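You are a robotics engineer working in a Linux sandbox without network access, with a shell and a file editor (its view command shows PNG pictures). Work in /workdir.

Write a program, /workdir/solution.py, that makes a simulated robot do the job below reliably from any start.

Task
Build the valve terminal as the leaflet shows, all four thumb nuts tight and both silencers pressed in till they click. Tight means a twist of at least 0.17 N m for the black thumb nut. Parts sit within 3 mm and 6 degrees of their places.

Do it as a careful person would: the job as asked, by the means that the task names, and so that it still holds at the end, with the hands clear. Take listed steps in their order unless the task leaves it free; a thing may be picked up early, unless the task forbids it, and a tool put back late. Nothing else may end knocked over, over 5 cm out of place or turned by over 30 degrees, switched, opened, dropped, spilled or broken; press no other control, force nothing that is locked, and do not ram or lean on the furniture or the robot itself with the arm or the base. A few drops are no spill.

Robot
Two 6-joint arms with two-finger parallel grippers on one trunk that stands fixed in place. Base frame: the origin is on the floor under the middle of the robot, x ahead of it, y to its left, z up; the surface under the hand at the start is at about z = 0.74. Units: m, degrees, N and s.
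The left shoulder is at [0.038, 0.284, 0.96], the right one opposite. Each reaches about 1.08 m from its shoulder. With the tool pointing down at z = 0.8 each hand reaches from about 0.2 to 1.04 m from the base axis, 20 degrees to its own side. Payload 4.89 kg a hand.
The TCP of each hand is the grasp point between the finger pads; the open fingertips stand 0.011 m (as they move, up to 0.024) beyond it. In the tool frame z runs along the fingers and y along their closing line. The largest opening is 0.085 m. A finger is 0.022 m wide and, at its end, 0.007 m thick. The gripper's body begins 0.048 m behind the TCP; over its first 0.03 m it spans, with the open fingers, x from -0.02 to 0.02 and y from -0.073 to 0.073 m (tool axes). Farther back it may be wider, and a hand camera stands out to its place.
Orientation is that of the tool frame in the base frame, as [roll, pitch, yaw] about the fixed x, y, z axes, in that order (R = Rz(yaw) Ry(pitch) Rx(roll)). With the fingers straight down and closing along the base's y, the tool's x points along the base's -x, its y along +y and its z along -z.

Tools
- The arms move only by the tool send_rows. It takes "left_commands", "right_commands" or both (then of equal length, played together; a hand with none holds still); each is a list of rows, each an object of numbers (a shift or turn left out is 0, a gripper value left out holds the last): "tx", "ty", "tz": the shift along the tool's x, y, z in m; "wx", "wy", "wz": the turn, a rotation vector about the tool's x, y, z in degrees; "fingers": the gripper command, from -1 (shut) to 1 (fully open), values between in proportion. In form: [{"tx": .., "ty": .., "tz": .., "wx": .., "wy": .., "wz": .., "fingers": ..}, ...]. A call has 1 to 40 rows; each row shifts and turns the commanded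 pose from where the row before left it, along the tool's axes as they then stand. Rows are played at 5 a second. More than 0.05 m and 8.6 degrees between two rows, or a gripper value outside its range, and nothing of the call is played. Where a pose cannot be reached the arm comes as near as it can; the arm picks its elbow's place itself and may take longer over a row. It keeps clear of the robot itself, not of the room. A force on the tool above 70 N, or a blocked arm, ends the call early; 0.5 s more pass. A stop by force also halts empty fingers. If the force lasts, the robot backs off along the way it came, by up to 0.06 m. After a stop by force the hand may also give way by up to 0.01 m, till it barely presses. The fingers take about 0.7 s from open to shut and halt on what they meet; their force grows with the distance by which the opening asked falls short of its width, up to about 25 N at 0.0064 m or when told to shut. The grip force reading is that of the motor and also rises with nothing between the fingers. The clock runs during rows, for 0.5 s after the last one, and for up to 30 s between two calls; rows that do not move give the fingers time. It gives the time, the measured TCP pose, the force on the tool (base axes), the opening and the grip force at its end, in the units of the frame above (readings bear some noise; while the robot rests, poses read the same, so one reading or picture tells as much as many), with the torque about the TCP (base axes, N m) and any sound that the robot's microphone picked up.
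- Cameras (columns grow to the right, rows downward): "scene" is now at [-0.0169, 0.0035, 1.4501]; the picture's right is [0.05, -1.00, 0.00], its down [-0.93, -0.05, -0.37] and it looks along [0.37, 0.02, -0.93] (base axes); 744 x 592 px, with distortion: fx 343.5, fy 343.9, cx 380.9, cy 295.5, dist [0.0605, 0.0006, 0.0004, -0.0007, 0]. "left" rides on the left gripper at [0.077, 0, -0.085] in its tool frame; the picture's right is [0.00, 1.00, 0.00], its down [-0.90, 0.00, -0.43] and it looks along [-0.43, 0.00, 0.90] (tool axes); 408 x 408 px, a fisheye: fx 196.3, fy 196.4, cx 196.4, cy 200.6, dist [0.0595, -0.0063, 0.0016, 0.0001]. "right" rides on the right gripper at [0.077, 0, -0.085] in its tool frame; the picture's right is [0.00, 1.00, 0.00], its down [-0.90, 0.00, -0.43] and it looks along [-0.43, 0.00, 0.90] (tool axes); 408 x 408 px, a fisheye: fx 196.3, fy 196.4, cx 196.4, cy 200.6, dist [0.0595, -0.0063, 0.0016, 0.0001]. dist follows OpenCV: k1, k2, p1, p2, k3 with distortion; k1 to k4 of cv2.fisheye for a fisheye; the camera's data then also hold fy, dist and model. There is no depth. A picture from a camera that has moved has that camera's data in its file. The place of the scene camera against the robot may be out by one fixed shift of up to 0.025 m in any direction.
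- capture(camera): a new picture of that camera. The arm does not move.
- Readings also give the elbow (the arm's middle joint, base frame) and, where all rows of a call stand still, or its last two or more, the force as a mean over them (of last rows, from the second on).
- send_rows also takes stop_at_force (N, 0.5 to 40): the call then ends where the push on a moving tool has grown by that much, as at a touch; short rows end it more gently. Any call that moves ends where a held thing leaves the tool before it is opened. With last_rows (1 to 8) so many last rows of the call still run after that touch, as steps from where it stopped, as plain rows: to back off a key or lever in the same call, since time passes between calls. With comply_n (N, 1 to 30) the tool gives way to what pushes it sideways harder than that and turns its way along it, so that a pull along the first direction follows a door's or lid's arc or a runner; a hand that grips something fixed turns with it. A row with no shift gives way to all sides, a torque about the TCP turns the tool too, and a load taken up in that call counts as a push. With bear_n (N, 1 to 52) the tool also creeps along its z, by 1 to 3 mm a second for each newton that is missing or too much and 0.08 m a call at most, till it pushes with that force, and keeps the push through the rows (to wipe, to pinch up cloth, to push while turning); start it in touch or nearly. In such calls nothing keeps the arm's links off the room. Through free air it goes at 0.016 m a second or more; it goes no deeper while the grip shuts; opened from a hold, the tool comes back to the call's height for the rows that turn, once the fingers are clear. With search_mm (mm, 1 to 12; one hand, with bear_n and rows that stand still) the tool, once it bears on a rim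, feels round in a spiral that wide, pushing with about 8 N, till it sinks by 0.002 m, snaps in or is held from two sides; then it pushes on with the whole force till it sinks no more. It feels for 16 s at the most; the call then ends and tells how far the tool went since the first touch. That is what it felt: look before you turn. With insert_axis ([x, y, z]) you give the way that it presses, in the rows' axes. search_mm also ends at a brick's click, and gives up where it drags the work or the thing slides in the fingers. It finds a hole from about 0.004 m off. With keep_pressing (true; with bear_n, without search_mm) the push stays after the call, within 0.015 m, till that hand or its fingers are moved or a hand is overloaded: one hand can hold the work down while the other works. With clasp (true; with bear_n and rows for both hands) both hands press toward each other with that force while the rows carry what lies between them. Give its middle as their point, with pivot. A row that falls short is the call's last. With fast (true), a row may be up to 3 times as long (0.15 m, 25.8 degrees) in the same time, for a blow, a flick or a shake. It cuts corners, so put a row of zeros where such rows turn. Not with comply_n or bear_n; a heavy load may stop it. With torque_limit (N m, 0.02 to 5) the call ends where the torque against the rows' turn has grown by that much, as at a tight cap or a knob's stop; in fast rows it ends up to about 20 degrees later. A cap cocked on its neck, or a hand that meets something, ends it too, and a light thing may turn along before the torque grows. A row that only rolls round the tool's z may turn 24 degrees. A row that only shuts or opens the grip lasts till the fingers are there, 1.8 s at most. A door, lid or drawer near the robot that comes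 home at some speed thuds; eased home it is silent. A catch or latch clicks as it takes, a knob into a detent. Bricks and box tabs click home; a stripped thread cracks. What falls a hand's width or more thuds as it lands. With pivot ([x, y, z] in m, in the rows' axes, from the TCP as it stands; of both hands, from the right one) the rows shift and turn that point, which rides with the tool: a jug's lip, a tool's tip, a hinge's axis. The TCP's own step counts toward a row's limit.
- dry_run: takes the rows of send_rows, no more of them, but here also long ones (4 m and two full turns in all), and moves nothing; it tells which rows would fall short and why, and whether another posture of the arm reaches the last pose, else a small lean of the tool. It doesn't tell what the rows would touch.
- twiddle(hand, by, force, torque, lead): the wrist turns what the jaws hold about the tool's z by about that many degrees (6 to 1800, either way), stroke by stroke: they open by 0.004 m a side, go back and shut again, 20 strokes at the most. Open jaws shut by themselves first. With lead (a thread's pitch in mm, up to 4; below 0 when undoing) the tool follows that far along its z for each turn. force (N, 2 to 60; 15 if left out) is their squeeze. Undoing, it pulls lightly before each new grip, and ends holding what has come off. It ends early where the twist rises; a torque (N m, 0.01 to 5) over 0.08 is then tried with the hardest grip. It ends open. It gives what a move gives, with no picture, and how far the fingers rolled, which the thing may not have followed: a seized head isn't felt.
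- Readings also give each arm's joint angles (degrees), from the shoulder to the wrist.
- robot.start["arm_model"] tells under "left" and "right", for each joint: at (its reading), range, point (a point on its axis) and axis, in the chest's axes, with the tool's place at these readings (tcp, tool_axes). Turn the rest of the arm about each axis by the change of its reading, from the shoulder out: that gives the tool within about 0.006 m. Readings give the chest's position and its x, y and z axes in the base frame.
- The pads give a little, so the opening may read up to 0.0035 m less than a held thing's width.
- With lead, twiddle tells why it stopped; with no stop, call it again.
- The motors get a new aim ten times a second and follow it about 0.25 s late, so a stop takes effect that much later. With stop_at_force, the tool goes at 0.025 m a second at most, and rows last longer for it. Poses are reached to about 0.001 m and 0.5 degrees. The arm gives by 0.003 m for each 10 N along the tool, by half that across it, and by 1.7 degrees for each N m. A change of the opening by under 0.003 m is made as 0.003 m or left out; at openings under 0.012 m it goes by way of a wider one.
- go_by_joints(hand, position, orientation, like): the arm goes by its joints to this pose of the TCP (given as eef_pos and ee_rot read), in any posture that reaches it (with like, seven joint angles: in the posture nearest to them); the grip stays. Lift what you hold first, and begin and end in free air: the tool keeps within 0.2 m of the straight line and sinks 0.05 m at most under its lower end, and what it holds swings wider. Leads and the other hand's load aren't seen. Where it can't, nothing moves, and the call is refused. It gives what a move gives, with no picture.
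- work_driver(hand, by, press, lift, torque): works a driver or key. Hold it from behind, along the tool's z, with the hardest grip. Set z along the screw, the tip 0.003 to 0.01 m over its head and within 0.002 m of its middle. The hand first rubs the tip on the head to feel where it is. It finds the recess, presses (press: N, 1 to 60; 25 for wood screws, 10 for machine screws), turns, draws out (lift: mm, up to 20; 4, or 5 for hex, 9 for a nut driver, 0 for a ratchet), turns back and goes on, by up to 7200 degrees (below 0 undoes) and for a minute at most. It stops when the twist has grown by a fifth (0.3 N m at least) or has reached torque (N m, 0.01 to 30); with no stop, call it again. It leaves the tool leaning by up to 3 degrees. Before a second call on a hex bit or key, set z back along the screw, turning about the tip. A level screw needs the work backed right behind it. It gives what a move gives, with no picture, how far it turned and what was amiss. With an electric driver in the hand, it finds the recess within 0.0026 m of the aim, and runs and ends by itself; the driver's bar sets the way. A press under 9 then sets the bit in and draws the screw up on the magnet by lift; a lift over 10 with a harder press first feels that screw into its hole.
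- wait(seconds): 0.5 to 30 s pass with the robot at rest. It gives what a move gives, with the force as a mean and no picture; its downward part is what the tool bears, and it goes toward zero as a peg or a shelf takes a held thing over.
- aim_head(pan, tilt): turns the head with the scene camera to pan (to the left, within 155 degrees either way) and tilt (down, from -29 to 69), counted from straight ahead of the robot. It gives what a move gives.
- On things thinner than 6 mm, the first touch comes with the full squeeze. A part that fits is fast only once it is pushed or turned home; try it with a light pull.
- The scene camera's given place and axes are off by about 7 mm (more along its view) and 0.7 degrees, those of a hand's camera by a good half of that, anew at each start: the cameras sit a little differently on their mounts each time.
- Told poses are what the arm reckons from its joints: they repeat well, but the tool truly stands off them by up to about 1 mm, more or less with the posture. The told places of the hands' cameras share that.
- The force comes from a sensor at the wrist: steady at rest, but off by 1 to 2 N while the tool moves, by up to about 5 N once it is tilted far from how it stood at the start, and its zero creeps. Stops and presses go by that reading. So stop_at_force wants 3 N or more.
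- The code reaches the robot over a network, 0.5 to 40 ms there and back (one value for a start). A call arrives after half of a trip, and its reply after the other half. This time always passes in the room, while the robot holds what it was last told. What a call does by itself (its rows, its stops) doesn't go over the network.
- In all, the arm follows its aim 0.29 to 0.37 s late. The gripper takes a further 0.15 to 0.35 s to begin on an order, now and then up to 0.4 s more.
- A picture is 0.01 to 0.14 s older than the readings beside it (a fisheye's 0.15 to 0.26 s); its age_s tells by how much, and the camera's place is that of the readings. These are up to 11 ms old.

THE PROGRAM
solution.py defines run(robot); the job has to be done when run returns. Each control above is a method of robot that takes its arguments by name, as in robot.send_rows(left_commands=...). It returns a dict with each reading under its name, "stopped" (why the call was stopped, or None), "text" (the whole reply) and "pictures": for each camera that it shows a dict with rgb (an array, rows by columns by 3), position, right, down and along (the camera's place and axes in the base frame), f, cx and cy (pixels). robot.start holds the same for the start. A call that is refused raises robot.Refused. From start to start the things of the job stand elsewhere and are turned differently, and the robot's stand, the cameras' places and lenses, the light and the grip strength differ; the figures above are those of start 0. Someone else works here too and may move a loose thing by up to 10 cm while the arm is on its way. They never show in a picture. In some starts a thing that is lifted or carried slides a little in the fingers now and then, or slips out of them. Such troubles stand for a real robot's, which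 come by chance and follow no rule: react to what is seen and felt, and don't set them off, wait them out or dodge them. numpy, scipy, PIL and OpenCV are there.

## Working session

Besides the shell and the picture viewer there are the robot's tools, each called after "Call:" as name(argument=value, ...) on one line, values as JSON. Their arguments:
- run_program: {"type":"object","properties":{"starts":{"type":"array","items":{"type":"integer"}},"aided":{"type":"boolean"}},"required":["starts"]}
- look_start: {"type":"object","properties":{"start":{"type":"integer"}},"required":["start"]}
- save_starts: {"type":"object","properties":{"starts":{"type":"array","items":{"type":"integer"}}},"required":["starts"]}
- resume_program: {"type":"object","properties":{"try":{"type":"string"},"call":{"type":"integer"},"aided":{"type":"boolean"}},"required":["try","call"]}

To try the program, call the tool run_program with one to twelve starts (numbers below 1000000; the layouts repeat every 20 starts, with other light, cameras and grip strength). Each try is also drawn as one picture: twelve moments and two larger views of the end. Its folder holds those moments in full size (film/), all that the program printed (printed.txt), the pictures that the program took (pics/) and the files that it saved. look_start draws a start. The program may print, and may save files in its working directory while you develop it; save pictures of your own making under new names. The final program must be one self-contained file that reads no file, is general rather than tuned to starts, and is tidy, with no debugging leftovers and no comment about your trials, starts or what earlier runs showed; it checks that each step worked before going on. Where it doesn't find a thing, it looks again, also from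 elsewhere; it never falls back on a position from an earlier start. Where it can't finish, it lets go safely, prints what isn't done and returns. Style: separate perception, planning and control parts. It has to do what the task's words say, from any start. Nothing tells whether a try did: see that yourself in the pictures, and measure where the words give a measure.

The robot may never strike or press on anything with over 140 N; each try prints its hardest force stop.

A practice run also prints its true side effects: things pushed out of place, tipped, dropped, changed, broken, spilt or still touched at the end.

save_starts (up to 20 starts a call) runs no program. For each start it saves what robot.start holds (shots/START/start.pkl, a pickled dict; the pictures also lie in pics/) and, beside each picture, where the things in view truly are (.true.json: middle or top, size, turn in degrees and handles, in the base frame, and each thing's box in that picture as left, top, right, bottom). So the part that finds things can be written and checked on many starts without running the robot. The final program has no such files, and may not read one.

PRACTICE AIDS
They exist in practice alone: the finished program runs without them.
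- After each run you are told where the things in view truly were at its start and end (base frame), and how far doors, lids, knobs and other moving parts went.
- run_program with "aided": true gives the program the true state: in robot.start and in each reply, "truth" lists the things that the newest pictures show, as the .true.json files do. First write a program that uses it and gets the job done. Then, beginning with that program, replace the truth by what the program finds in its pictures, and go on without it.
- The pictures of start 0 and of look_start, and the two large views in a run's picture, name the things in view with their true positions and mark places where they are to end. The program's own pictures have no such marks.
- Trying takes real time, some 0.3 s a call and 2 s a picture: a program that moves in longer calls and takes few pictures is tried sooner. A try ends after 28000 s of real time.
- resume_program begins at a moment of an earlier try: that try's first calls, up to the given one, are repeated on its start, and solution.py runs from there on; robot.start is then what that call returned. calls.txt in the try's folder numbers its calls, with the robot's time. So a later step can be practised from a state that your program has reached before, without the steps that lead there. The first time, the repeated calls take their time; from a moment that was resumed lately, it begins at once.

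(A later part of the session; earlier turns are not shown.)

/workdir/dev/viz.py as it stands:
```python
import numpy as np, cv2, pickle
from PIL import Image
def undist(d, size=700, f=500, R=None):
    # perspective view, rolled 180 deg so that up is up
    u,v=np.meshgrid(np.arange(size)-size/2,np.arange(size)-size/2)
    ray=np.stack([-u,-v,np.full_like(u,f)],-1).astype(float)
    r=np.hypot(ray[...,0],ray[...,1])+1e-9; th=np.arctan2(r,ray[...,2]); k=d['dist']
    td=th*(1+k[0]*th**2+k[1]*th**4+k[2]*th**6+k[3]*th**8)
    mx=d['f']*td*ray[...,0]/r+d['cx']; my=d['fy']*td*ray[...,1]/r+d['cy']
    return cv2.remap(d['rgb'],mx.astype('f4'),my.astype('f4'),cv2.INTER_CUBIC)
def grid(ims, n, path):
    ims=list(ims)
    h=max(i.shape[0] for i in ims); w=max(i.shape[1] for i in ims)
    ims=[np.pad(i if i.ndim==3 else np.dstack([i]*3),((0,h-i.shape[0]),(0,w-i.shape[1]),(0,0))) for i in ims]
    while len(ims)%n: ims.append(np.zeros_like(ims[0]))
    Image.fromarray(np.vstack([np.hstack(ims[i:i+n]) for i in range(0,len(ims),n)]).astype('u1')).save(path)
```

```bash
cd /workdir; for s in 0 5 6 18 4; do echo == $s; grep -E "SETBACK|END|firm|bear|heard|fell short|passed its" runs/017_start$s/log.txt | cut -c1-170; done; ls runs/017_start3
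```

```text
== 0
 134  194.4 p27    confirm True q 0.89 blue valve [0.351 0.46  0.752] tilt 90 q 0.78 [err [ 0.1  0.1 -0.7] yaw -12.5 tilt 90.0/90]
 169  254.8 p32    confirm True q 0.81 blue valve [0.483 0.13  0.797] tilt 90 q 0.91 [err [-0.   0.4 -0.4] yaw -0.1 tilt 89.9/90]
 195  296.7 p35    confirm True q 0.89 blue valve [0.483 0.131 0.774] tilt 0 q 0.90 [err [-0.1 -0.  -0.4] yaw -0.4 tilt 0.0/0]
 224  344.5 p40  SETBACK the green valve is no longer where it was seen
 240  361.9 p43    confirm True q 0.89 green valve [0.506 0.252 0.774] tilt 0 q 0.86 [err [ 0.1 -0.4 -0.3] yaw -0.0 tilt 0.0/0]
 247  373.1 p43  SETBACK the green valve slipped out of the fingers
 276  401.2 p49    confirm True q 0.91 green valve [0.497 0.249 0.774] tilt 0 q 0.91 [err [ 0.5 -0.1 -0.1] yaw 0.0 tilt 0.0/0]
 283  412.0 p49  SETBACK the green valve slipped out of the fingers
 311  438.6 p55    confirm True q 0.90 green valve [0.498 0.249 0.774] tilt 0 q 0.91 [err [ 0.3 -0.5 -0.3] yaw -0.0 tilt 0.0/0]
 356  508.5 p63    confirm True q 0.84 orange valve [0.518 0.448 0.77 ] tilt 12 q 0.85 [err [-0.2 -0.7  0.2] yaw 0.2 tilt 11.7/12]
 382  541.8 p66    confirm True q 0.82 orange valve [0.482 0.17  0.774] tilt 0 q 0.82 [err [-0.8 -0.2 -0.3] yaw -0.5 tilt 0.0/0]
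 419  596.9 p72    confirm True q 0.92 red plate [ 0.391 -0.342  0.76 ] tilt 0 q 0.91 [err [-0.1  0.   0.3] yaw 0.3 tilt 0.0/0]
 463  662.9 p78    confirm True q 0.78 coil [0.34  0.257 0.767] tilt 0 q 0.81 [err [ 0.6 -0.7 -0.2] yaw -0.3 tilt 0.0/0]
 503  719.5 p84    confirm True q 0.89 coil [0.351 0.307 0.766] tilt 0 q 0.72 [err [ 0.2 -0.2 -0.5] yaw 0.4 tilt 0.0/0]
 542  772.8 p90    confirm True q 0.91 coil [0.294 0.363 0.766] tilt 0 q 0.79 [err [ 0.4 -0.2 -0.7] yaw 0.4 tilt 0.0/0]
 549  785.0 p90  SETBACK the coil slipped out of the fingers
 585  835.9 p98    confirm True q 0.70 coil [0.309 0.26  0.766] tilt 90 q 0.80 [err [-0.4 -0.4 -0.4] yaw 105.6 tilt 90.0/90]
 611  872.9 p101   confirm True q 0.92 coil [0.323 0.25  0.766] tilt 0 q 0.81 [err [ 0.9 -0.7 -0.8] yaw 0.5 tilt 0.0/0]
 647  922.9 p107   confirm True q 0.72 thumb nut [ 0.482 -0.23   0.759] tilt 0 q 0.72 [err [-0.  -0.7 -0.2] yaw -43.8 tilt 0.0/0]
 837 1207.2 p111   firm zero 0.0 angle 84 peak 0.19
 849 1223.3 p111   firm zero -0.02 angle 40 peak 0.22
 878 1272.0 p116   confirm True q 0.84 thumb nut [ 0.237 -0.151  0.759] tilt 0 q 0.84 [err [ 0.1 -0.2 -0.5] yaw 9.2 tilt 0.0/0]
 977 1443.6 p120   firm zero -0.01 angle 64 peak 0.20
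 994 1463.5 p123   confirm True q 0.89 thumb nut [ 0.284 -0.185  0.759] tilt 0 q 0.89 [err [ 0.3 -0.2 -0.4] yaw 178.4 tilt 0.0/0]
1074 1607.0 p127   firm zero -0.04 angle 28 peak 0.22
1091 1626.3 p130   confirm True q 0.97 thumb nut [ 0.245 -0.265  0.759] tilt 0 q 0.87 [err [-0.4  0.2 -0. ] yaw -17.5 tilt 0.0/0]
1098 1637.5 p130 SETBACK the thumb nut slipped out of the fingers
1134 1679.8 p138   confirm True q 0.89 thumb nut [ 0.245 -0.264  0.764] tilt 90 q 0.84 [err [-0.1  0.1 -1.2] yaw -179.2 tilt 90.0/90]
1173 1732.1 p143   confirm True q 0.95 thumb nut [ 0.323 -0.189  0.764] tilt 90 q 0.83 [err [-0.1  0.6 -0.3] yaw 179.7 tilt 90.0/90]
1212 1782.3 p148   confirm True q 0.92 thumb nut [ 0.322 -0.191  0.764] tilt 90 q 0.84 [err [ 0.1  0.2 -0.2] yaw 179.7 tilt 90.0/90]
1251 1834.1 p153   confirm True q 0.92 thumb nut [ 0.323 -0.19   0.764] tilt 90 q 0.82 [err [ 0.8  0.3 -0.2] yaw 179.7 tilt 90.0/90]
1289 1882.7 p158   confirm True q 0.95 thumb nut [ 0.323 -0.19   0.764] tilt 90 q 0.85 [err [ 0.7  0.4 -0.4] yaw 179.3 tilt 90.0/90]
1327 1931.1 p163   confirm True q 0.93 thumb nut [ 0.323 -0.19   0.764] tilt 90 q 0.84 [err [ 0.5  0.2 -0.5] yaw 179.5 tilt 90.0/90]
1362 1978.7 p168   confirm True q 0.68 thumb nut [ 0.321 -0.193  0.763] tilt 90 q 0.77 [err [-2.4 -3.4 -0.5] yaw -0.8 tilt 90.0/90]
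1390 2028.0 p172 SETBACK there is no way to take the thumb nut
1412 2064.4 p176 SETBACK there is no way to take the thumb nut
1430 2098.1 p180 SETBACK there is no way to take the thumb nut
1447 2124.0 p184 SETBACK there is no way to take the thumb nut
1464 2148.1 p188 SETBACK there is no way to take the thumb nut
1482 2178.2 p192 SETBACK there is no way to take the thumb nut
1483 2184.3 p192 SETBACK the thumb nut on the orange valve could not be fitted
1487 2191.6 p192 END real 2284 cpu 245 MB 332
== 5
 130  194.4 p27    confirm True q 0.84 blue valve [0.532 0.296 0.774] tilt 0 q 0.86 [err [-0.4 -0.3  0.3] yaw -0.5 tilt 0.0/0]
 172  258.1 p33    confirm True q 0.87 green valve [0.402 0.236 0.774] tilt 0 q 0.89 [err [-0.3 -0.2  0.5] yaw 0.2 tilt 0.0/0]
 213  318.1 p39    confirm True q 0.81 orange valve [0.307 0.359 0.774] tilt 0 q 0.82 [err [-0.6  0.7  0.4] yaw -0.4 tilt 0.0/0]
 256  383.3 p45    confirm True q 0.90 red plate [ 0.264 -0.238  0.761] tilt 0 q 0.86 [err [-0.1  0.4  0.6] yaw -0.3 tilt 0.0/0]
 261  393.0 p45  SETBACK the red plate slipped out of the fingers
 289  422.2 p51    confirm True q 0.91 red plate [ 0.275 -0.228  0.761] tilt 0 q 0.90 [err [-0.4  0.5  0.6] yaw -0.3 tilt 0.0/0]
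 333  489.5 p57    confirm False q -1.00 coil [0.286 0.111 0.768] tilt 0 q 0.86 [err [ 5.  72.7  0.7] yaw 8.3 tilt 0.0/0]
 333  489.5 p57  SETBACK the coil has moved
 342  498.8 p59  SETBACK the coil is no longer where it was seen
 358  516.6 p62    confirm True q 0.89 coil [0.281 0.038 0.767] tilt 0 q 0.84 [err [-0.4  0.3  0.4] yaw 0.6 tilt 0.0/0]
 404  587.8 p68    confirm True q 0.82 coil [0.251 0.269 0.767] tilt 0 q 0.76 [err [-0.2  1.2 -0.4] yaw 0.6 tilt 0.0/0]
 450  662.8 p76    confirm True q 0.74 coil [0.39  0.396 0.76 ] tilt 13 q 0.65 [err [ 0.2  0.8 -0.3] yaw -0.3 tilt 13.3/13]
 476  697.9 p79    confirm True q 0.84 coil [0.442 0.241 0.767] tilt 0 q 0.85 [err [ 0.2  0.6 -0.2] yaw -0.0 tilt 0.0/0]
 514  761.4 p85    confirm True q 0.69 thumb nut [ 0.491 -0.218  0.758] tilt 0 q 0.61 [err [ 0.7  0.4 -0.8] yaw -61.4 tilt 0.0/0]
 705 1052.8 p89    firm zero 0.0 angle 39 peak 0.22
 722 1070.3 p92    confirm True q 0.78 thumb nut [ 0.329 -0.15   0.758] tilt 0 q 0.79 [err [ 1.   0.3 -0.7] yaw -32.2 tilt 0.0/0]
 810 1227.6 p96    firm zero -0.01 angle 60 peak 0.21
 837 1272.5 p101   confirm True q 0.73 thumb nut [ 0.557 -0.362  0.748] tilt 18 q 0.80 [err [ 0.6  0.  -0.9] yaw -21.6 tilt 18.3/19]
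 864 1310.4 p104   confirm True q 0.67 thumb nut [ 0.484 -0.238  0.758] tilt 0 q 0.68 [err [ 0.6  0.8 -0.9] yaw 30.0 tilt 0.0/0]
 946 1461.6 p108   firm zero -0.02 angle 12 peak 0.26
 967 1490.1 p111   confirm True q 0.98 thumb nut [ 0.277 -0.367  0.759] tilt 3 q 0.84 [err [0.2 0.1 0.2] yaw -4.5 tilt 3.2/0]
1058 1653.3 p115   firm zero -0.04 angle 76 peak 0.22
1075 1672.0 p118   confirm True q 0.95 silencer [ 0.279 -0.104  0.78 ] tilt 0 q 0.91 [err [0.  0.1 1. ] yaw -68.1 tilt 0.0/0]
1104 1714.5 p122       ! send_rows ['heard: snap']
1104 1714.5 p122     bear 20 snaps 1 z 0.8708 F [-3.3, 1.0, 20.1]
1123 1740.9 p125   confirm True q 0.92 silencer [ 0.524 -0.309  0.78 ] tilt 0 q 0.87 [err [ 0.2 -0.2  0.9] yaw -70.2 tilt 0.0/0]
1160 1801.1 p129       ! send_rows ['heard: snap']
1160 1801.1 p129     bear 20 snaps 1 z 0.8710 F [0.3, 2.8, 18.1]
1166 1811.2 p129 END real 1871 cpu 137 MB 316
== 6
 127  192.0 p27    confirm True q 0.87 blue valve [0.632 0.339 0.753] tilt 90 q 0.85 [err [-0.1  0.2 -0.2] yaw -150.0 tilt 90.0/90]
 134  206.4 p27  SETBACK the blue valve slipped out of the fingers
 146  219.3 p29  SETBACK the arm did not get where it was sent
 258  351.6 p52    confirm True q 0.73 blue valve [0.728 0.345 0.753] tilt 90 q 0.86 [err [ 0.3  0.7 -0.1] yaw 134.9 tilt 90.0/90]
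 292  405.5 p57    confirm True q 0.81 blue valve [0.529 0.373 0.797] tilt 90 q 0.90 [err [-0.5 -0.1 -0. ] yaw -0.3 tilt 90.0/90]
 319  446.7 p60    confirm True q 0.85 blue valve [0.53  0.373 0.774] tilt 0 q 0.88 [err [0.5 0.3 0.3] yaw 0.1 tilt 0.0/0]
 367  525.2 p66    confirm True q 0.90 green valve [0.436 0.237 0.774] tilt 0 q 0.88 [err [ 1.1 -0.2 -0.3] yaw 0.3 tilt 0.0/0]
 407  594.2 p72    confirm True q 0.82 orange valve [0.461 0.299 0.774] tilt 0 q 0.85 [err [-0.7 -0.1  0.2] yaw 0.0 tilt 0.0/0]
 443  652.9 p78    confirm True q 0.92 red plate [0.335 0.027 0.76 ] tilt 0 q 0.90 [err [ 0.3 -0.1  0.1] yaw -0.2 tilt 0.0/0]
 485  718.9 p84    confirm True q 0.82 coil [0.296 0.188 0.766] tilt 0 q 0.76 [err [ 0.5  0.6 -0.6] yaw 0.1 tilt 0.0/0]
 532  799.4 p92    confirm True q 0.82 coil [0.287 0.301 0.767] tilt 0 q 0.77 [err [ 0.   0.1 -0.2] yaw 0.2 tilt 0.0/0]
 576  874.0 p100   confirm True q 0.81 coil [0.364 0.451 0.76 ] tilt 22 q 0.79 [err [ 0.1 -0.1 -0.4] yaw -0.5 tilt 22.3/23]
 602  906.1 p103   confirm True q 0.92 coil [0.409 0.292 0.767] tilt 0 q 0.90 [err [ 0.4  0.1 -0.4] yaw -0.3 tilt 0.0/0]
 647  977.7 p111   confirm True q 0.60 thumb nut [ 0.603 -0.101  0.752] tilt 54 q 0.64 [err [-0.2 -0.5 -0.4] yaw 150.3 tilt 54.5/54]
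 674 1015.7 p114   confirm True q 0.72 thumb nut [ 0.455 -0.187  0.759] tilt 0 q 0.76 [err [ 0.7 -0.3 -0.2] yaw -96.1 tilt 0.0/0]
 877 1320.4 p118   firm zero 0.0 angle 76 peak 0.20
 894 1337.3 p121   confirm True q 0.70 thumb nut [ 0.558 -0.227  0.759] tilt 0 q 0.82 [err [-0.3  0.1 -0.1] yaw 129.1 tilt 0.0/0]
 988 1499.5 p125   firm zero 0.0 angle 56 peak 0.20
1005 1520.2 p128   confirm True q 0.70 thumb nut [ 0.494 -0.316  0.759] tilt 0 q 0.86 [err [ 0.6  0.2 -0.3] yaw -81.2 tilt 0.0/0]
1114 1704.0 p132   firm zero 0.01 angle 136 peak 0.24
1136 1733.4 p135   confirm True q 0.80 thumb nut [ 0.324 -0.346  0.759] tilt 0 q 0.78 [err [-0.2  0.5  0.2] yaw 102.3 tilt 0.0/0]
1229 1901.6 p139   firm zero 0.02 angle 52 peak 0.20
1246 1921.5 p142   confirm True q 0.98 silencer [ 0.329 -0.09   0.779] tilt 0 q 0.96 [err [0.3 0.5 0.5] yaw -36.2 tilt 0.0/0]
1274 1963.1 p146       ! send_rows ['heard: snap']
1274 1963.1 p146     bear 20 snaps 1 z 0.8710 F [-2.9, 0.3, 19.7]
1308 2022.0 p151   confirm True q 0.90 silencer [ 0.413 -0.407  0.748] tilt 90 q 0.78 [err [-0.3 -0.2 -0.5] yaw 0.5 tilt 90.2/90]
1360 2120.7 p153 SETBACK the silencer does not go on
1391 2165.1 p158   confirm True q 0.98 silencer [ 0.333 -0.029  0.761] tilt 90 q 0.90 [err [ 0.5  0.3 -0.4] yaw -0.2 tilt 90.0/90]
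1445 2262.0 p160 SETBACK the silencer does not go on
1476 2307.0 p165   confirm True q 0.98 silencer [ 0.333 -0.029  0.761] tilt 90 q 0.90 [err [ 0.4  0.1 -0.4] yaw -0.8 tilt 90.0/90]
1511 2363.7 p169       ! send_rows ['heard: snap']
1511 2363.7 p169     bear 20 snaps 1 z 0.8710 F [-1.1, -3.7, 18.4]
1519 2375.4 p169 END real 2446 cpu 191 MB 421
== 18
 121  164.5 p25    confirm True q 0.88 blue valve [0.503 0.255 0.774] tilt 0 q 0.89 [err [ 0.1  0.  -0.2] yaw 0.0 tilt 0.0/0]
 157  222.6 p31    confirm True q 0.90 green valve [0.546 0.183 0.774] tilt 0 q 0.90 [err [ 1.2  0.2 -0.1] yaw 0.1 tilt 0.0/0]
 208  302.6 p39    confirm True q 0.84 orange valve [0.367 0.402 0.769] tilt 10 q 0.87 [err [-0.1 -0.4 -0.5] yaw 1.0 tilt 10.5/11]
 234  334.1 p42    confirm True q 0.76 orange valve [0.413 0.319 0.774] tilt 0 q 0.84 [err [ 1.3 -0.8 -0.2] yaw 0.3 tilt 0.0/0]
 283  414.6 p50    confirm True q 0.92 red plate [ 0.534 -0.417  0.759] tilt 0 q 0.87 [err [-0.2 -0.2 -1. ] yaw 0.7 tilt 0.0/0]
 289  424.8 p50  SETBACK the red plate slipped out of the fingers
 328  469.6 p58    confirm True q 0.90 red plate [ 0.533 -0.419  0.76 ] tilt 0 q 0.88 [err [ 0.3  0.  -0.4] yaw 0.4 tilt 0.0/0]
 373  541.5 p64    confirm True q 0.78 coil [0.301 0.112 0.766] tilt 0 q 0.79 [err [ 0.7 -0.6 -1. ] yaw -0.0 tilt 0.0/0]
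 412  598.5 p70    confirm True q 0.84 coil [0.467 0.203 0.766] tilt 0 q 0.88 [err [ 1.3  0.1 -0.6] yaw -0.4 tilt 0.0/0]
 456  661.9 p76    confirm True q 0.84 coil [0.314 0.273 0.766] tilt 0 q 0.85 [err [ 0.5 -0.2 -0.9] yaw 0.7 tilt 0.0/0]
 513  765.7 p84    confirm True q 0.41 thumb nut [ 0.602 -0.1    0.75 ] tilt 54 q 0.73 [err [-0.5 -0.  -1.6] yaw -146.3 tilt 53.8/52]
 520  776.6 p84  SETBACK the thumb nut slipped out of the fingers
 557  833.7 p92    confirm True q 0.47 thumb nut [ 0.638 -0.112  0.752] tilt 90 q 0.52 [err [-0.1 -0.6 -1.2] yaw -179.1 tilt 90.0/90]
 595  895.2 p97    confirm True q 0.49 thumb nut [0.535 0.199 0.764] tilt 90 q 0.74 [err [ 1.1  0.1 -0.8] yaw -179.4 tilt 90.0/90]
 621  930.5 p100   confirm True q 0.82 thumb nut [0.533 0.199 0.759] tilt 0 q 0.79 [err [0.8 0.2 0.1] yaw 129.2 tilt 0.0/0]
 815 1208.0 p104   firm zero 0.02 angle 24 peak 0.27
 832 1227.0 p107   confirm True q 0.82 thumb nut [ 0.497 -0.302  0.759] tilt 0 q 0.85 [err [ 0.6  0.2 -0. ] yaw -171.2 tilt 0.0/0]
 839 1239.3 p107       ! send_rows ['heard: thud', 'stopped in row 9 (left hand): the held thing left the tool; the commanded pose is now the measured one']
 839 1239.3 p107 SETBACK the thumb nut slipped out of the fingers
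 878 1291.7 p115   confirm True q 0.42 thumb nut [ 0.514 -0.26   0.765] tilt 89 q 0.79 [err [ 0.4  0.3 -0.2] yaw -0.8 tilt 89.2/90]
 905 1332.8 p118   confirm True q 0.66 thumb nut [ 0.493 -0.24   0.758] tilt 0 q 0.73 [err [ 0.9 -0.  -0.7] yaw 44.0 tilt 0.0/0]
 980 1469.2 p122   firm zero 0.0 angle 16 peak 0.26
 997 1491.1 p125   confirm True q 0.59 thumb nut [ 0.477 -0.356  0.759] tilt 0 q 0.75 [err [ 0.5  0.4 -0.1] yaw -49.0 tilt 0.0/0]
1082 1644.8 p129   firm zero 0.0 angle 35 peak 0.25
1107 1677.6 p134   confirm True q 0.64 thumb nut [ 0.576 -0.41   0.758] tilt 0 q 0.80 [err [ 0.2  0.  -0.7] yaw -110.3 tilt 0.0/0]
1188 1821.7 p138   firm zero -0.01 angle 24 peak 0.29
1213 1852.1 p143   confirm True q 0.72 silencer [ 0.626 -0.02   0.748] tilt 90 q 0.74 [err [ 0.5 -0.6 -0.5] yaw -178.8 tilt 89.5/90]
1247 1903.2 p148   confirm True q 0.99 silencer [0.533 0.199 0.761] tilt 90 q 0.91 [err [ 0.6 -0.7 -0.3] yaw -179.7 tilt 90.0/90]
1287 1969.8 p152       ! send_rows ['heard: snap']
1287 1969.8 p152     bear 20 snaps 1 z 0.8709 F [-1.6, -0.7, 19.2]
1309 1993.2 p155   confirm True q 0.93 silencer [ 0.36  -0.404  0.779] tilt 0 q 0.80 [err [-0.1 -0.8  0.3] yaw -158.1 tilt 0.0/0]
1349 2060.4 p159       ! send_rows ['heard: snap']
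1349 2060.4 p159     bear 20 snaps 1 z 0.8709 F [-1.4, -0.1, 19.1]
1357 2072.3 p159 END real 2252 cpu 185 MB 319
== 4
 123  175.5 p25    confirm True q 0.88 blue valve [0.473 0.285 0.774] tilt 0 q 0.91 [err [-0.2  0.1  0.1] yaw 0.3 tilt 0.0/0]
 162  229.4 p31    confirm True q 0.90 green valve [0.465 0.07  0.774] tilt 0 q 0.73 [err [-0.3  0.7 -0.2] yaw 0.0 tilt 0.0/0]
 207  297.9 p39    confirm True q 0.82 orange valve [0.66  0.465 0.774] tilt 0 q 0.88 [err [-0.7  0.3 -0.5] yaw -0.4 tilt 0.0/0]
 247  356.0 p45    confirm True q 0.93 red plate [ 0.522 -0.252  0.76 ] tilt 0 q 0.91 [err [ 0.2  0.6 -0.2] yaw -0.2 tilt 0.0/0]
 292  422.2 p53    confirm True q 0.72 coil [0.723 0.24  0.753] tilt 90 q 0.61 [err [-0.1 -0.7 -0.6] yaw -117.3 tilt 90.0/90]
 326  474.9 p58    confirm True q 0.80 coil [0.634 0.34  0.765] tilt 90 q 0.89 [err [-0.4 -0.2 -0.7] yaw 66.3 tilt 90.0/90]
 352  512.4 p61    confirm True q 0.79 coil [0.634 0.34  0.767] tilt 0 q 0.85 [err [-0.3  0.1 -0.5] yaw -0.2 tilt 0.0/0]
 359  524.8 p61  SETBACK the coil slipped out of the fingers
 397  577.9 p69    confirm True q 0.83 coil [0.537 0.353 0.775] tilt 90 q 0.83 [err [-0.5 -0.4 -0. ] yaw 0.5 tilt 90.0/90]
 424  615.1 p72    confirm True q 0.77 coil [0.553 0.34  0.767] tilt 0 q 0.83 [err [-0.4  0.  -0.3] yaw -0.4 tilt 0.0/0]
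 461  665.5 p78    confirm True q 0.63 coil [0.397 0.209 0.767] tilt 0 q 0.77 [err [-0.3  0.6 -0.2] yaw -0.0 tilt 0.0/0]
 507  737.4 p86    confirm True q 0.67 coil [0.482 0.503 0.754] tilt 90 q 0.61 [err [-0.1  0.4  0.2] yaw -61.6 tilt 90.0/90]
 514  750.9 p86  SETBACK the coil slipped out of the fingers
 551  797.5 p94    confirm True q 0.66 coil [0.473 0.536 0.755] tilt 180 q 0.66 [err [-0.7 -0.6 -0.3] yaw -0.4 tilt 180.0/180]
 586  849.9 p99    confirm True q 0.76 coil [0.472 0.42  0.766] tilt 90 q 0.87 [err [-0.9  0.2 -0.2] yaw -9.4 tilt 90.0/90]
 612  885.5 p102   confirm True q 0.85 coil [0.474 0.34  0.767] tilt 0 q 0.86 [err [-0.  -0.7 -0.2] yaw -0.5 tilt 0.0/0]
 659  966.9 p110   confirm True q 0.80 thumb nut [0.703 0.065 0.749] tilt 32 q 0.79 [err [-0.2  0.7 -0.6] yaw 159.8 tilt 31.9/32]
 686 1006.3 p113   confirm True q 0.75 thumb nut [ 0.433 -0.06   0.759] tilt 0 q 0.76 [err [0.2 0.  0. ] yaw -65.4 tilt 0.0/0]
 882 1287.9 p117   firm zero 0.01 angle 84 peak 0.18
 903 1315.0 p117   firm zero 0.02 angle 83 peak 0.19
 918 1334.9 p117   firm zero 0.01 angle 68 peak 0.22
 936 1355.2 p120   confirm True q 0.69 thumb nut [0.445 0.143 0.759] tilt 0 q 0.75 [err [-0.3  0.3 -0. ] yaw 145.3 tilt 0.0/0]
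1083 1581.7 p124   firm zero 0.01 angle 288 peak 0.20
1095 1598.5 p124   firm zero 0.02 angle 40 peak 0.20
1112 1617.0 p127   confirm True q 0.84 thumb nut [0.394 0.031 0.759] tilt 0 q 0.69 [err [-0.4  0.3 -0.1] yaw -6.8 tilt 0.0/0]
1194 1760.5 p131   firm zero 0.0 angle 44 peak 0.21
1212 1780.6 p134   confirm True q 0.80 thumb nut [ 0.447 -0.232  0.759] tilt 0 q 0.90 [err [-0.1  0.4 -0.4] yaw -134.2 tilt 0.0/0]
1363 2014.7 p138   firm zero 0.01 angle 284 peak 0.19
1373 2029.0 p138   firm zero 0.0 angle 40 peak 0.21
1390 2048.0 p141   confirm True q 0.98 silencer [ 0.397 -0.135  0.779] tilt 0 q 0.92 [err [-0.2  0.4  0.5] yaw 166.2 tilt 0.0/0]
1421 2092.8 p145       ! send_rows ['heard: snap']
1421 2092.8 p145     bear 20 snaps 1 z 0.8700 F [-1.9, 3.1, 19.8]
1443 2114.3 p148   confirm True q 0.98 silencer [ 0.415 -0.183  0.779] tilt 0 q 0.98 [err [0.3 0.5 0.2] yaw -179.0 tilt 0.0/0]
1471 2154.8 p152       ! send_rows ['heard: snap']
1471 2154.8 p152     bear 20 snaps 1 z 0.8701 F [-1.8, 2.6, 20.7]
1479 2166.5 p152 END real 2300 cpu 177 MB 315
log.txt
pics
printed.txt
solution.py
```

View /workdir/runs/017_start6/film.png

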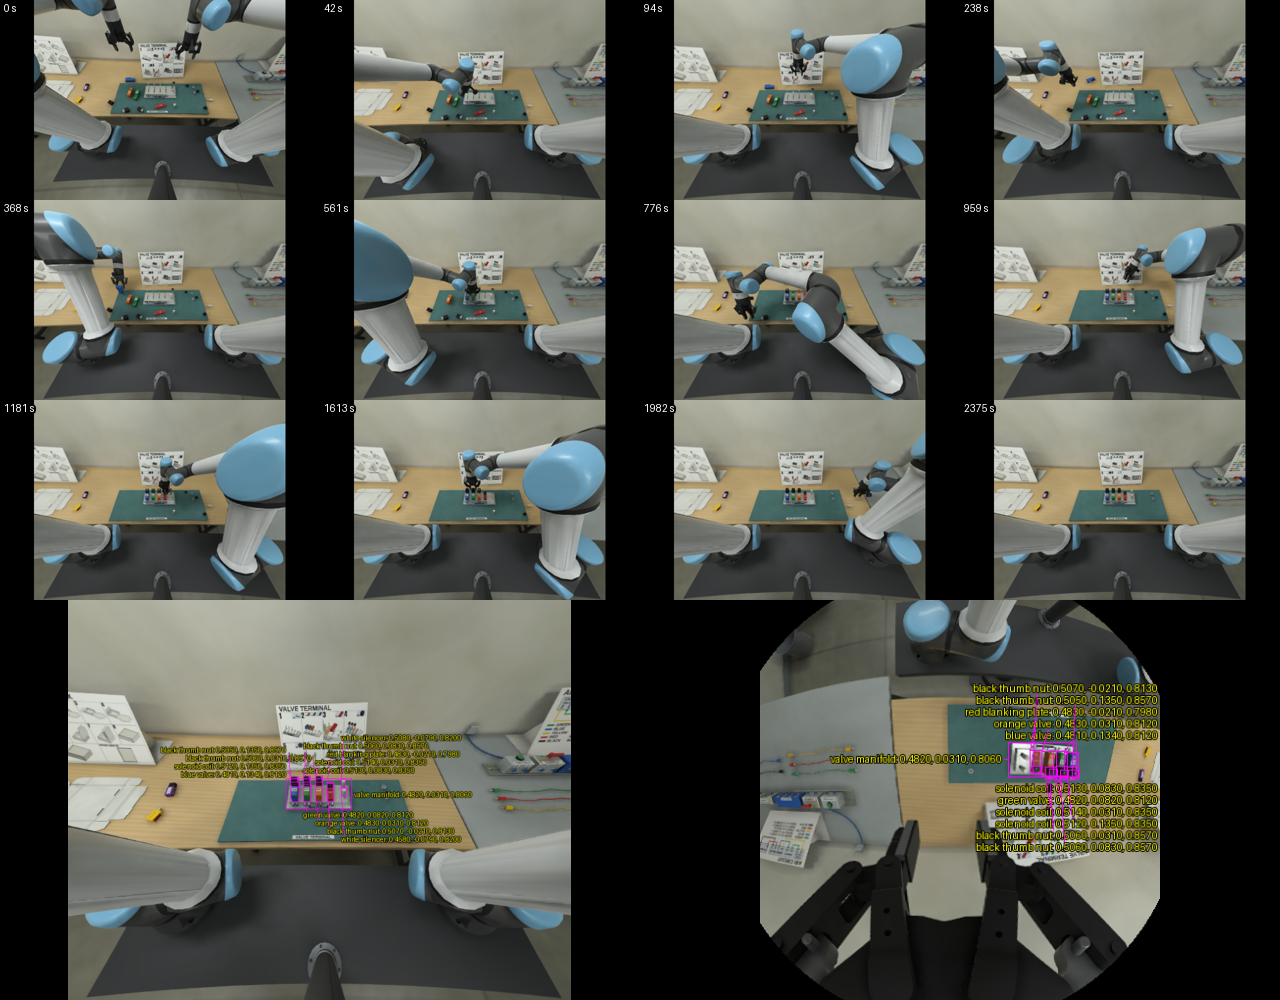

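```bash
cd /workdir; for d in runs/016_* runs/017_*; do echo $d $(stat -c '%y' $d/solution.py | cut -c12-19) first-pic $(ls -tr $d/pics/*.png | head -1 | xargs stat -c '%y' | cut -c12-19) last-pic $(ls -t $d/pics/*.png | head -1 | xargs stat -c '%y' | cut -c12-19) log $(stat -c '%y' $d/log.txt | cut -c12-19) $(stat -c '%y' $d/film.png 2>/dev/null| cut -c12-19); done; tail -5 runs/017_start3/log.txt; cat runs/017_start3/printed.txt; stat -c '%y' solution.py; df -h /workdir | tail -1; du -sh runs
```

```text
runs/016_start0 08:55:51 first-pic 00:00:00 last-pic 00:00:00 log 09:01:26 00:00:00
runs/016_start18 08:55:51 first-pic 00:00:00 last-pic 00:00:00 log 09:17:38 00:00:00
runs/016_start5 08:55:54 first-pic 00:00:00 last-pic 00:00:00 log 09:30:23 00:00:00
runs/016_start6 08:55:55 first-pic 00:00:00 last-pic 00:00:00 log 09:01:40 00:00:00
runs/017_start0 09:41:38 first-pic 00:00:00 last-pic 00:00:00 log 10:19:43 00:00:00
runs/017_start18 09:41:36 first-pic 00:00:00 last-pic 00:00:00 log 10:19:09 00:00:00
runs/017_start3 09:41:29 first-pic 00:00:00 last-pic 00:00:00 log 09:53:33
runs/017_start4 09:43:08 first-pic 00:00:00 last-pic 00:00:00 log 10:21:29 00:00:00
runs/017_start5 09:42:58 first-pic 00:00:00 last-pic 00:00:00 log 10:14:10 00:00:00
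runs/017_start6 09:41:22 first-pic 00:00:00 last-pic 00:00:00 log 10:22:09 00:00:00
 381  570.5 p63  SETBACK the coil is no longer where it was seen
 382  584.5 p63  search_near [0.615 0.133 0.847]
 395  604.0 p66    track 0.29 d [0. 0.] 0.00
 395  604.0 p66    track 0.28 d [0. 0.] 0.00
 395  604.0 p66    update 3 pics, 8 loose
coil on the green valve: the coil does not sit at its place
coil on the green valve: the coil is no longer where it was seen
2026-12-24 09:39:03.354095543 +0000
/dev/vda        252G  3.2G   78G   4% /
1.7G	runs
```

```bash
cd /workdir; ps aux | grep python | head; cut -c1-200 runs/017_start3/log.txt | sed -n '6,22p'; cut -c1-200 runs/017_start3/log.txt | tail -52; ls runs/017_start3/pics | tail -12
```

```text
agent     4967  0.0  0.0   4320  2680 ?        S    14:21   0:00 grep python
 111  134.1 p22  furniture mat [0.533 0.08 ] -90.1 leaflet [0.865 0.01 ] -82.5
 111  134.1 p22    update 12 pics, 13 loose
                    blue valve [0.635 0.297 0.774] tilt 0 q 0.84 [err [ 0.7 -0.  -0.2] yaw -0.0 tilt 0.0/0]
                    green valve [0.409 0.226 0.774] tilt 0 q 0.76 [err [ 0.   0.5 -0.3] yaw -0.4 tilt 0.0/0]
                    orange valve [0.461 0.31  0.774] tilt 0 q 0.77 [err [ 0.   0.2 -0.2] yaw -0.7 tilt 0.0/0]
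                    red plate [ 0.393 -0.116  0.76 ] tilt 0 q 0.87 [err [-0.3  0.3 -0.2] yaw -0.2 tilt 0.0/0]
                    coil [0.592 0.348 0.767] tilt 0 q 0.73 [err [ 0.2  0.8 -0.4] yaw -0.3 tilt 0.0/0]
                    coil [0.435 0.117 0.767] tilt 0 q 0.82 [err [ 0.2  0.  -0.2] yaw -0.4 tilt 0.0/0]
                    coil [0.488 0.235 0.767] tilt 0 q 0.66 [err [ 0.7 -0.1 -0.4] yaw -1.1 tilt 0.0/0]
                    thumb nut [0.487 0.019 0.759] tilt 0 q 0.70 [err [-0.5  0.  -0.4] yaw 176.3 tilt 0.0/0]
                    thumb nut [ 0.544 -0.132  0.758] tilt 0 q 0.73 [err [-0.4  0.1 -0.6] yaw -117.4 tilt 0.0/0]
                    thumb nut [ 0.631 -0.28   0.758] tilt 0 q 0.64 [err [-0.7 -0.7 -1.2] yaw 150.9 tilt 0.0/0]
                    silencer [ 0.406 -0.015  0.779] tilt 0 q 0.89 [err [-0.   0.1  0.5] yaw 72.5 tilt 0.0/0]
                    thumb nut [ 0.451 -0.329  0.752] tilt 53 q 0.46 [err [-0.4  1.  -0.3] yaw -113.5 tilt 53.3/55]
                    silencer [ 0.688 -0.165  0.779] tilt 0 q 0.78 [err [-0.3 -0.3  0.1] yaw -19.3 tilt 0.0/0]
 111  134.1 p22  == blue valve   cpu 39
 119  170.3 p24    update 2 pics, 13 loose
 252  367.0 p44    load d [-0.  -0.   2.6] [-0.  -0.5 -0. ] [err [ 0.9 -0.2  1. ] yaw 0.0 tilt 0.6/0]
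 252  367.0 p44    track 0.58 d [-0.2 -0.5] 0.08
 257  373.9 p45    load d [-0.1 -0.   3.4] [-0.   0.4  0. ] [err [ 0.  -0.3  0.3] yaw 0.0 tilt 0.4/0]
 257  373.9 p45    track 0.47 d [-0.5 -0.4] 0.13
 260  379.2 p45      feel False short [0.5 0.1 0.3] F [-0.8, -0.3, -0.8]
 262  385.2 p45      feel True short [0.9 0.1 6.1] F [-0.2, 0.3, 0.9]
 266  389.4 p46    track 0.46 d [0.  0.2] -0.08
 266  389.4 p46    misfit 0.5 0.4
 266  389.4 p46  == coil on the blue valve   cpu 56
 274  397.8 p48    update 2 pics, 9 loose
 274  397.8 p48    examined left 2 coil [0.488 0.235 0.767] tilt 0 q 0.75 [err [ 0.7 -0.2 -0.5] yaw -0.6 tilt 0.0/0]
 278  402.6 p48    plan left w 28 c 0.00 lean 0>0 final True [0.607 0.184 0.819]
 281  404.7 p49    confirm True q 0.76 coil [0.488 0.235 0.767] tilt 0 q 0.75 [err [ 0.6 -0.3 -0.4] yaw -1.0 tilt 0.0/0]
 286  414.0 p49    took w 0.0281 f 35.8
 290  420.0 p50    load d [0. 0. 0.] [0. 0. 0.] [err [ 0.4 -0.1 -0.1] yaw 0.0 tilt 0.1/0]
 290  420.0 p50    track 0.53 d [0.6 0.5] -0.10
 294  424.1 p51    load d [0. 0. 0.] [0. 0. 0.] [err [ 0.6 -0.1 -0.6] yaw 0.0 tilt 0.1/0]
 294  424.1 p51    track 0.51 d [ 0.  -0.1] 0.09
 296  428.5 p51      feel False short [-0.2  0.3  0.5] F [-0.1, 0.1, -0.1]
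 298  435.4 p51      feel True short [0.3 0.3 5.4] F [-0.3, -0.2, 0.8]
 303  440.1 p52    track 0.52 d [0.  0.3] -0.08
 303  440.1 p52    misfit 0.8 0.8
 303  440.1 p52  == coil on the green valve   cpu 60
 311  451.1 p54    update 2 pics, 8 loose
 311  451.1 p54    examined left 2 coil [0.435 0.117 0.766] tilt 0 q 0.76 [err [ 0.2 -0.5 -0.7] yaw 0.3 tilt 0.0/0]
 316  459.9 p54    plan left w 28 c 0.00 lean 0>0 final True [0.608 0.132 0.819]
 319  462.2 p55    confirm True q 0.86 coil [0.435 0.117 0.766] tilt 0 q 0.76 [err [ 0.3 -0.5 -0.6] yaw 0.3 tilt 0.0/0]
 324  471.7 p55    took w 0.0281 f 35.8
 328  480.3 p56    load d [0. 0. 0.] [0. 0. 0.] [err [0.4 0.2 2.3] yaw 0.1 tilt 0.1/3]
 328  480.3 p56    track 0.45 d [-1.2 -1.2] 0.21
 332  484.4 p57    load d [0. 0. 0.] [0. 0. 0.] [err [ 0.7 -0.1  1.4] yaw 0.1 tilt 0.1/3]
 332  484.4 p57    track 0.43 d [0.4 0.1] -0.05
 334  488.0 p57      feel True short [0.8 0.2 5. ] F [1.2, -1.3, -1.8]
 337  493.7 p57      feel False short [0.2 0.3 0.5] F [-0.4, -0.4, -0.6]
 339  497.4 p57      feel True short [-0.6 -0.1 20.2] F [-3.8, 0.1, 1.1]
 340  499.0 p57      feel True short [-0.7 -0.1 20.2] F [-1.3, 0.2, 0.5]
 343  503.1 p57      feel True short [-0.7 -0.5 20. ] F [-4.3, 0.6, 0.6]
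 346  507.0 p57      feel True short [-0.4 -0.4 20.1] F [-4.1, -0.1, 0.7]
 350  512.2 p57      feel True short [-0.6 -0.1 20.3] F [-4.5, 0.2, 0.9]
 353  516.5 p57      feel True short [-0.4  0.1 20.3] F [-4.4, 0.1, 0.4]
 357  520.7 p58    track 0.42 d [0.1 0.5] 0.02
 357  520.7 p58    misfit 9.7 2.8
 357  520.7 p58  SETBACK the coil does not sit at its place
 358  524.1 p58  search_near [0.608 0.132 0.918]
 373  558.0 p61    track 0.32 d [ 0.4 -0.1] -0.22
 373  558.0 p61    update 3 pics, 8 loose
 381  570.5 p63    update 2 pics, 8 loose
 381  570.5 p63  SETBACK the coil is no longer where it was seen
 382  584.5 p63  search_near [0.615 0.133 0.847]
 395  604.0 p66    track 0.29 d [0. 0.] 0.00
 395  604.0 p66    track 0.28 d [0. 0.] 0.00
 395  604.0 p66    update 3 pics, 8 loose
416_left.json
416_left.png
420_left.json
420_left.png
424_left.json
424_left.png
430_left.json
430_left.png
434_left.json
434_left.png
439_left.json
439_left.png
```

```bash
cd /workdir; ls runs/017_start3/pics/*.png | wc -l; ls runs/017_start3/pics/*.png | tail -13; cd dev; cat > x1.py <<'E'
import glob,cv2,numpy as np
from viz import grid
F=sorted(glob.glob('../runs/017_start3/pics/*.png'))[-11:]
ims=[cv2.resize(cv2.imread(f)[::-1,::-1,::-1],None,fx=1.17,fy=1.17,interpolation=cv2.INTER_CUBIC) for f in F]
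grid(ims,4,'../tmp/a.png')
E
python x1.py
```

```text
70
runs/017_start3/pics/350_left.png
runs/017_start3/pics/358_left.png
runs/017_start3/pics/368_left.png
runs/017_start3/pics/372_left.png
runs/017_start3/pics/399_left.png
runs/017_start3/pics/407_left.png
runs/017_start3/pics/411_left.png
runs/017_start3/pics/416_left.png
runs/017_start3/pics/420_left.png
runs/017_start3/pics/424_left.png
runs/017_start3/pics/430_left.png
runs/017_start3/pics/434_left.png
runs/017_start3/pics/439_left.png
```

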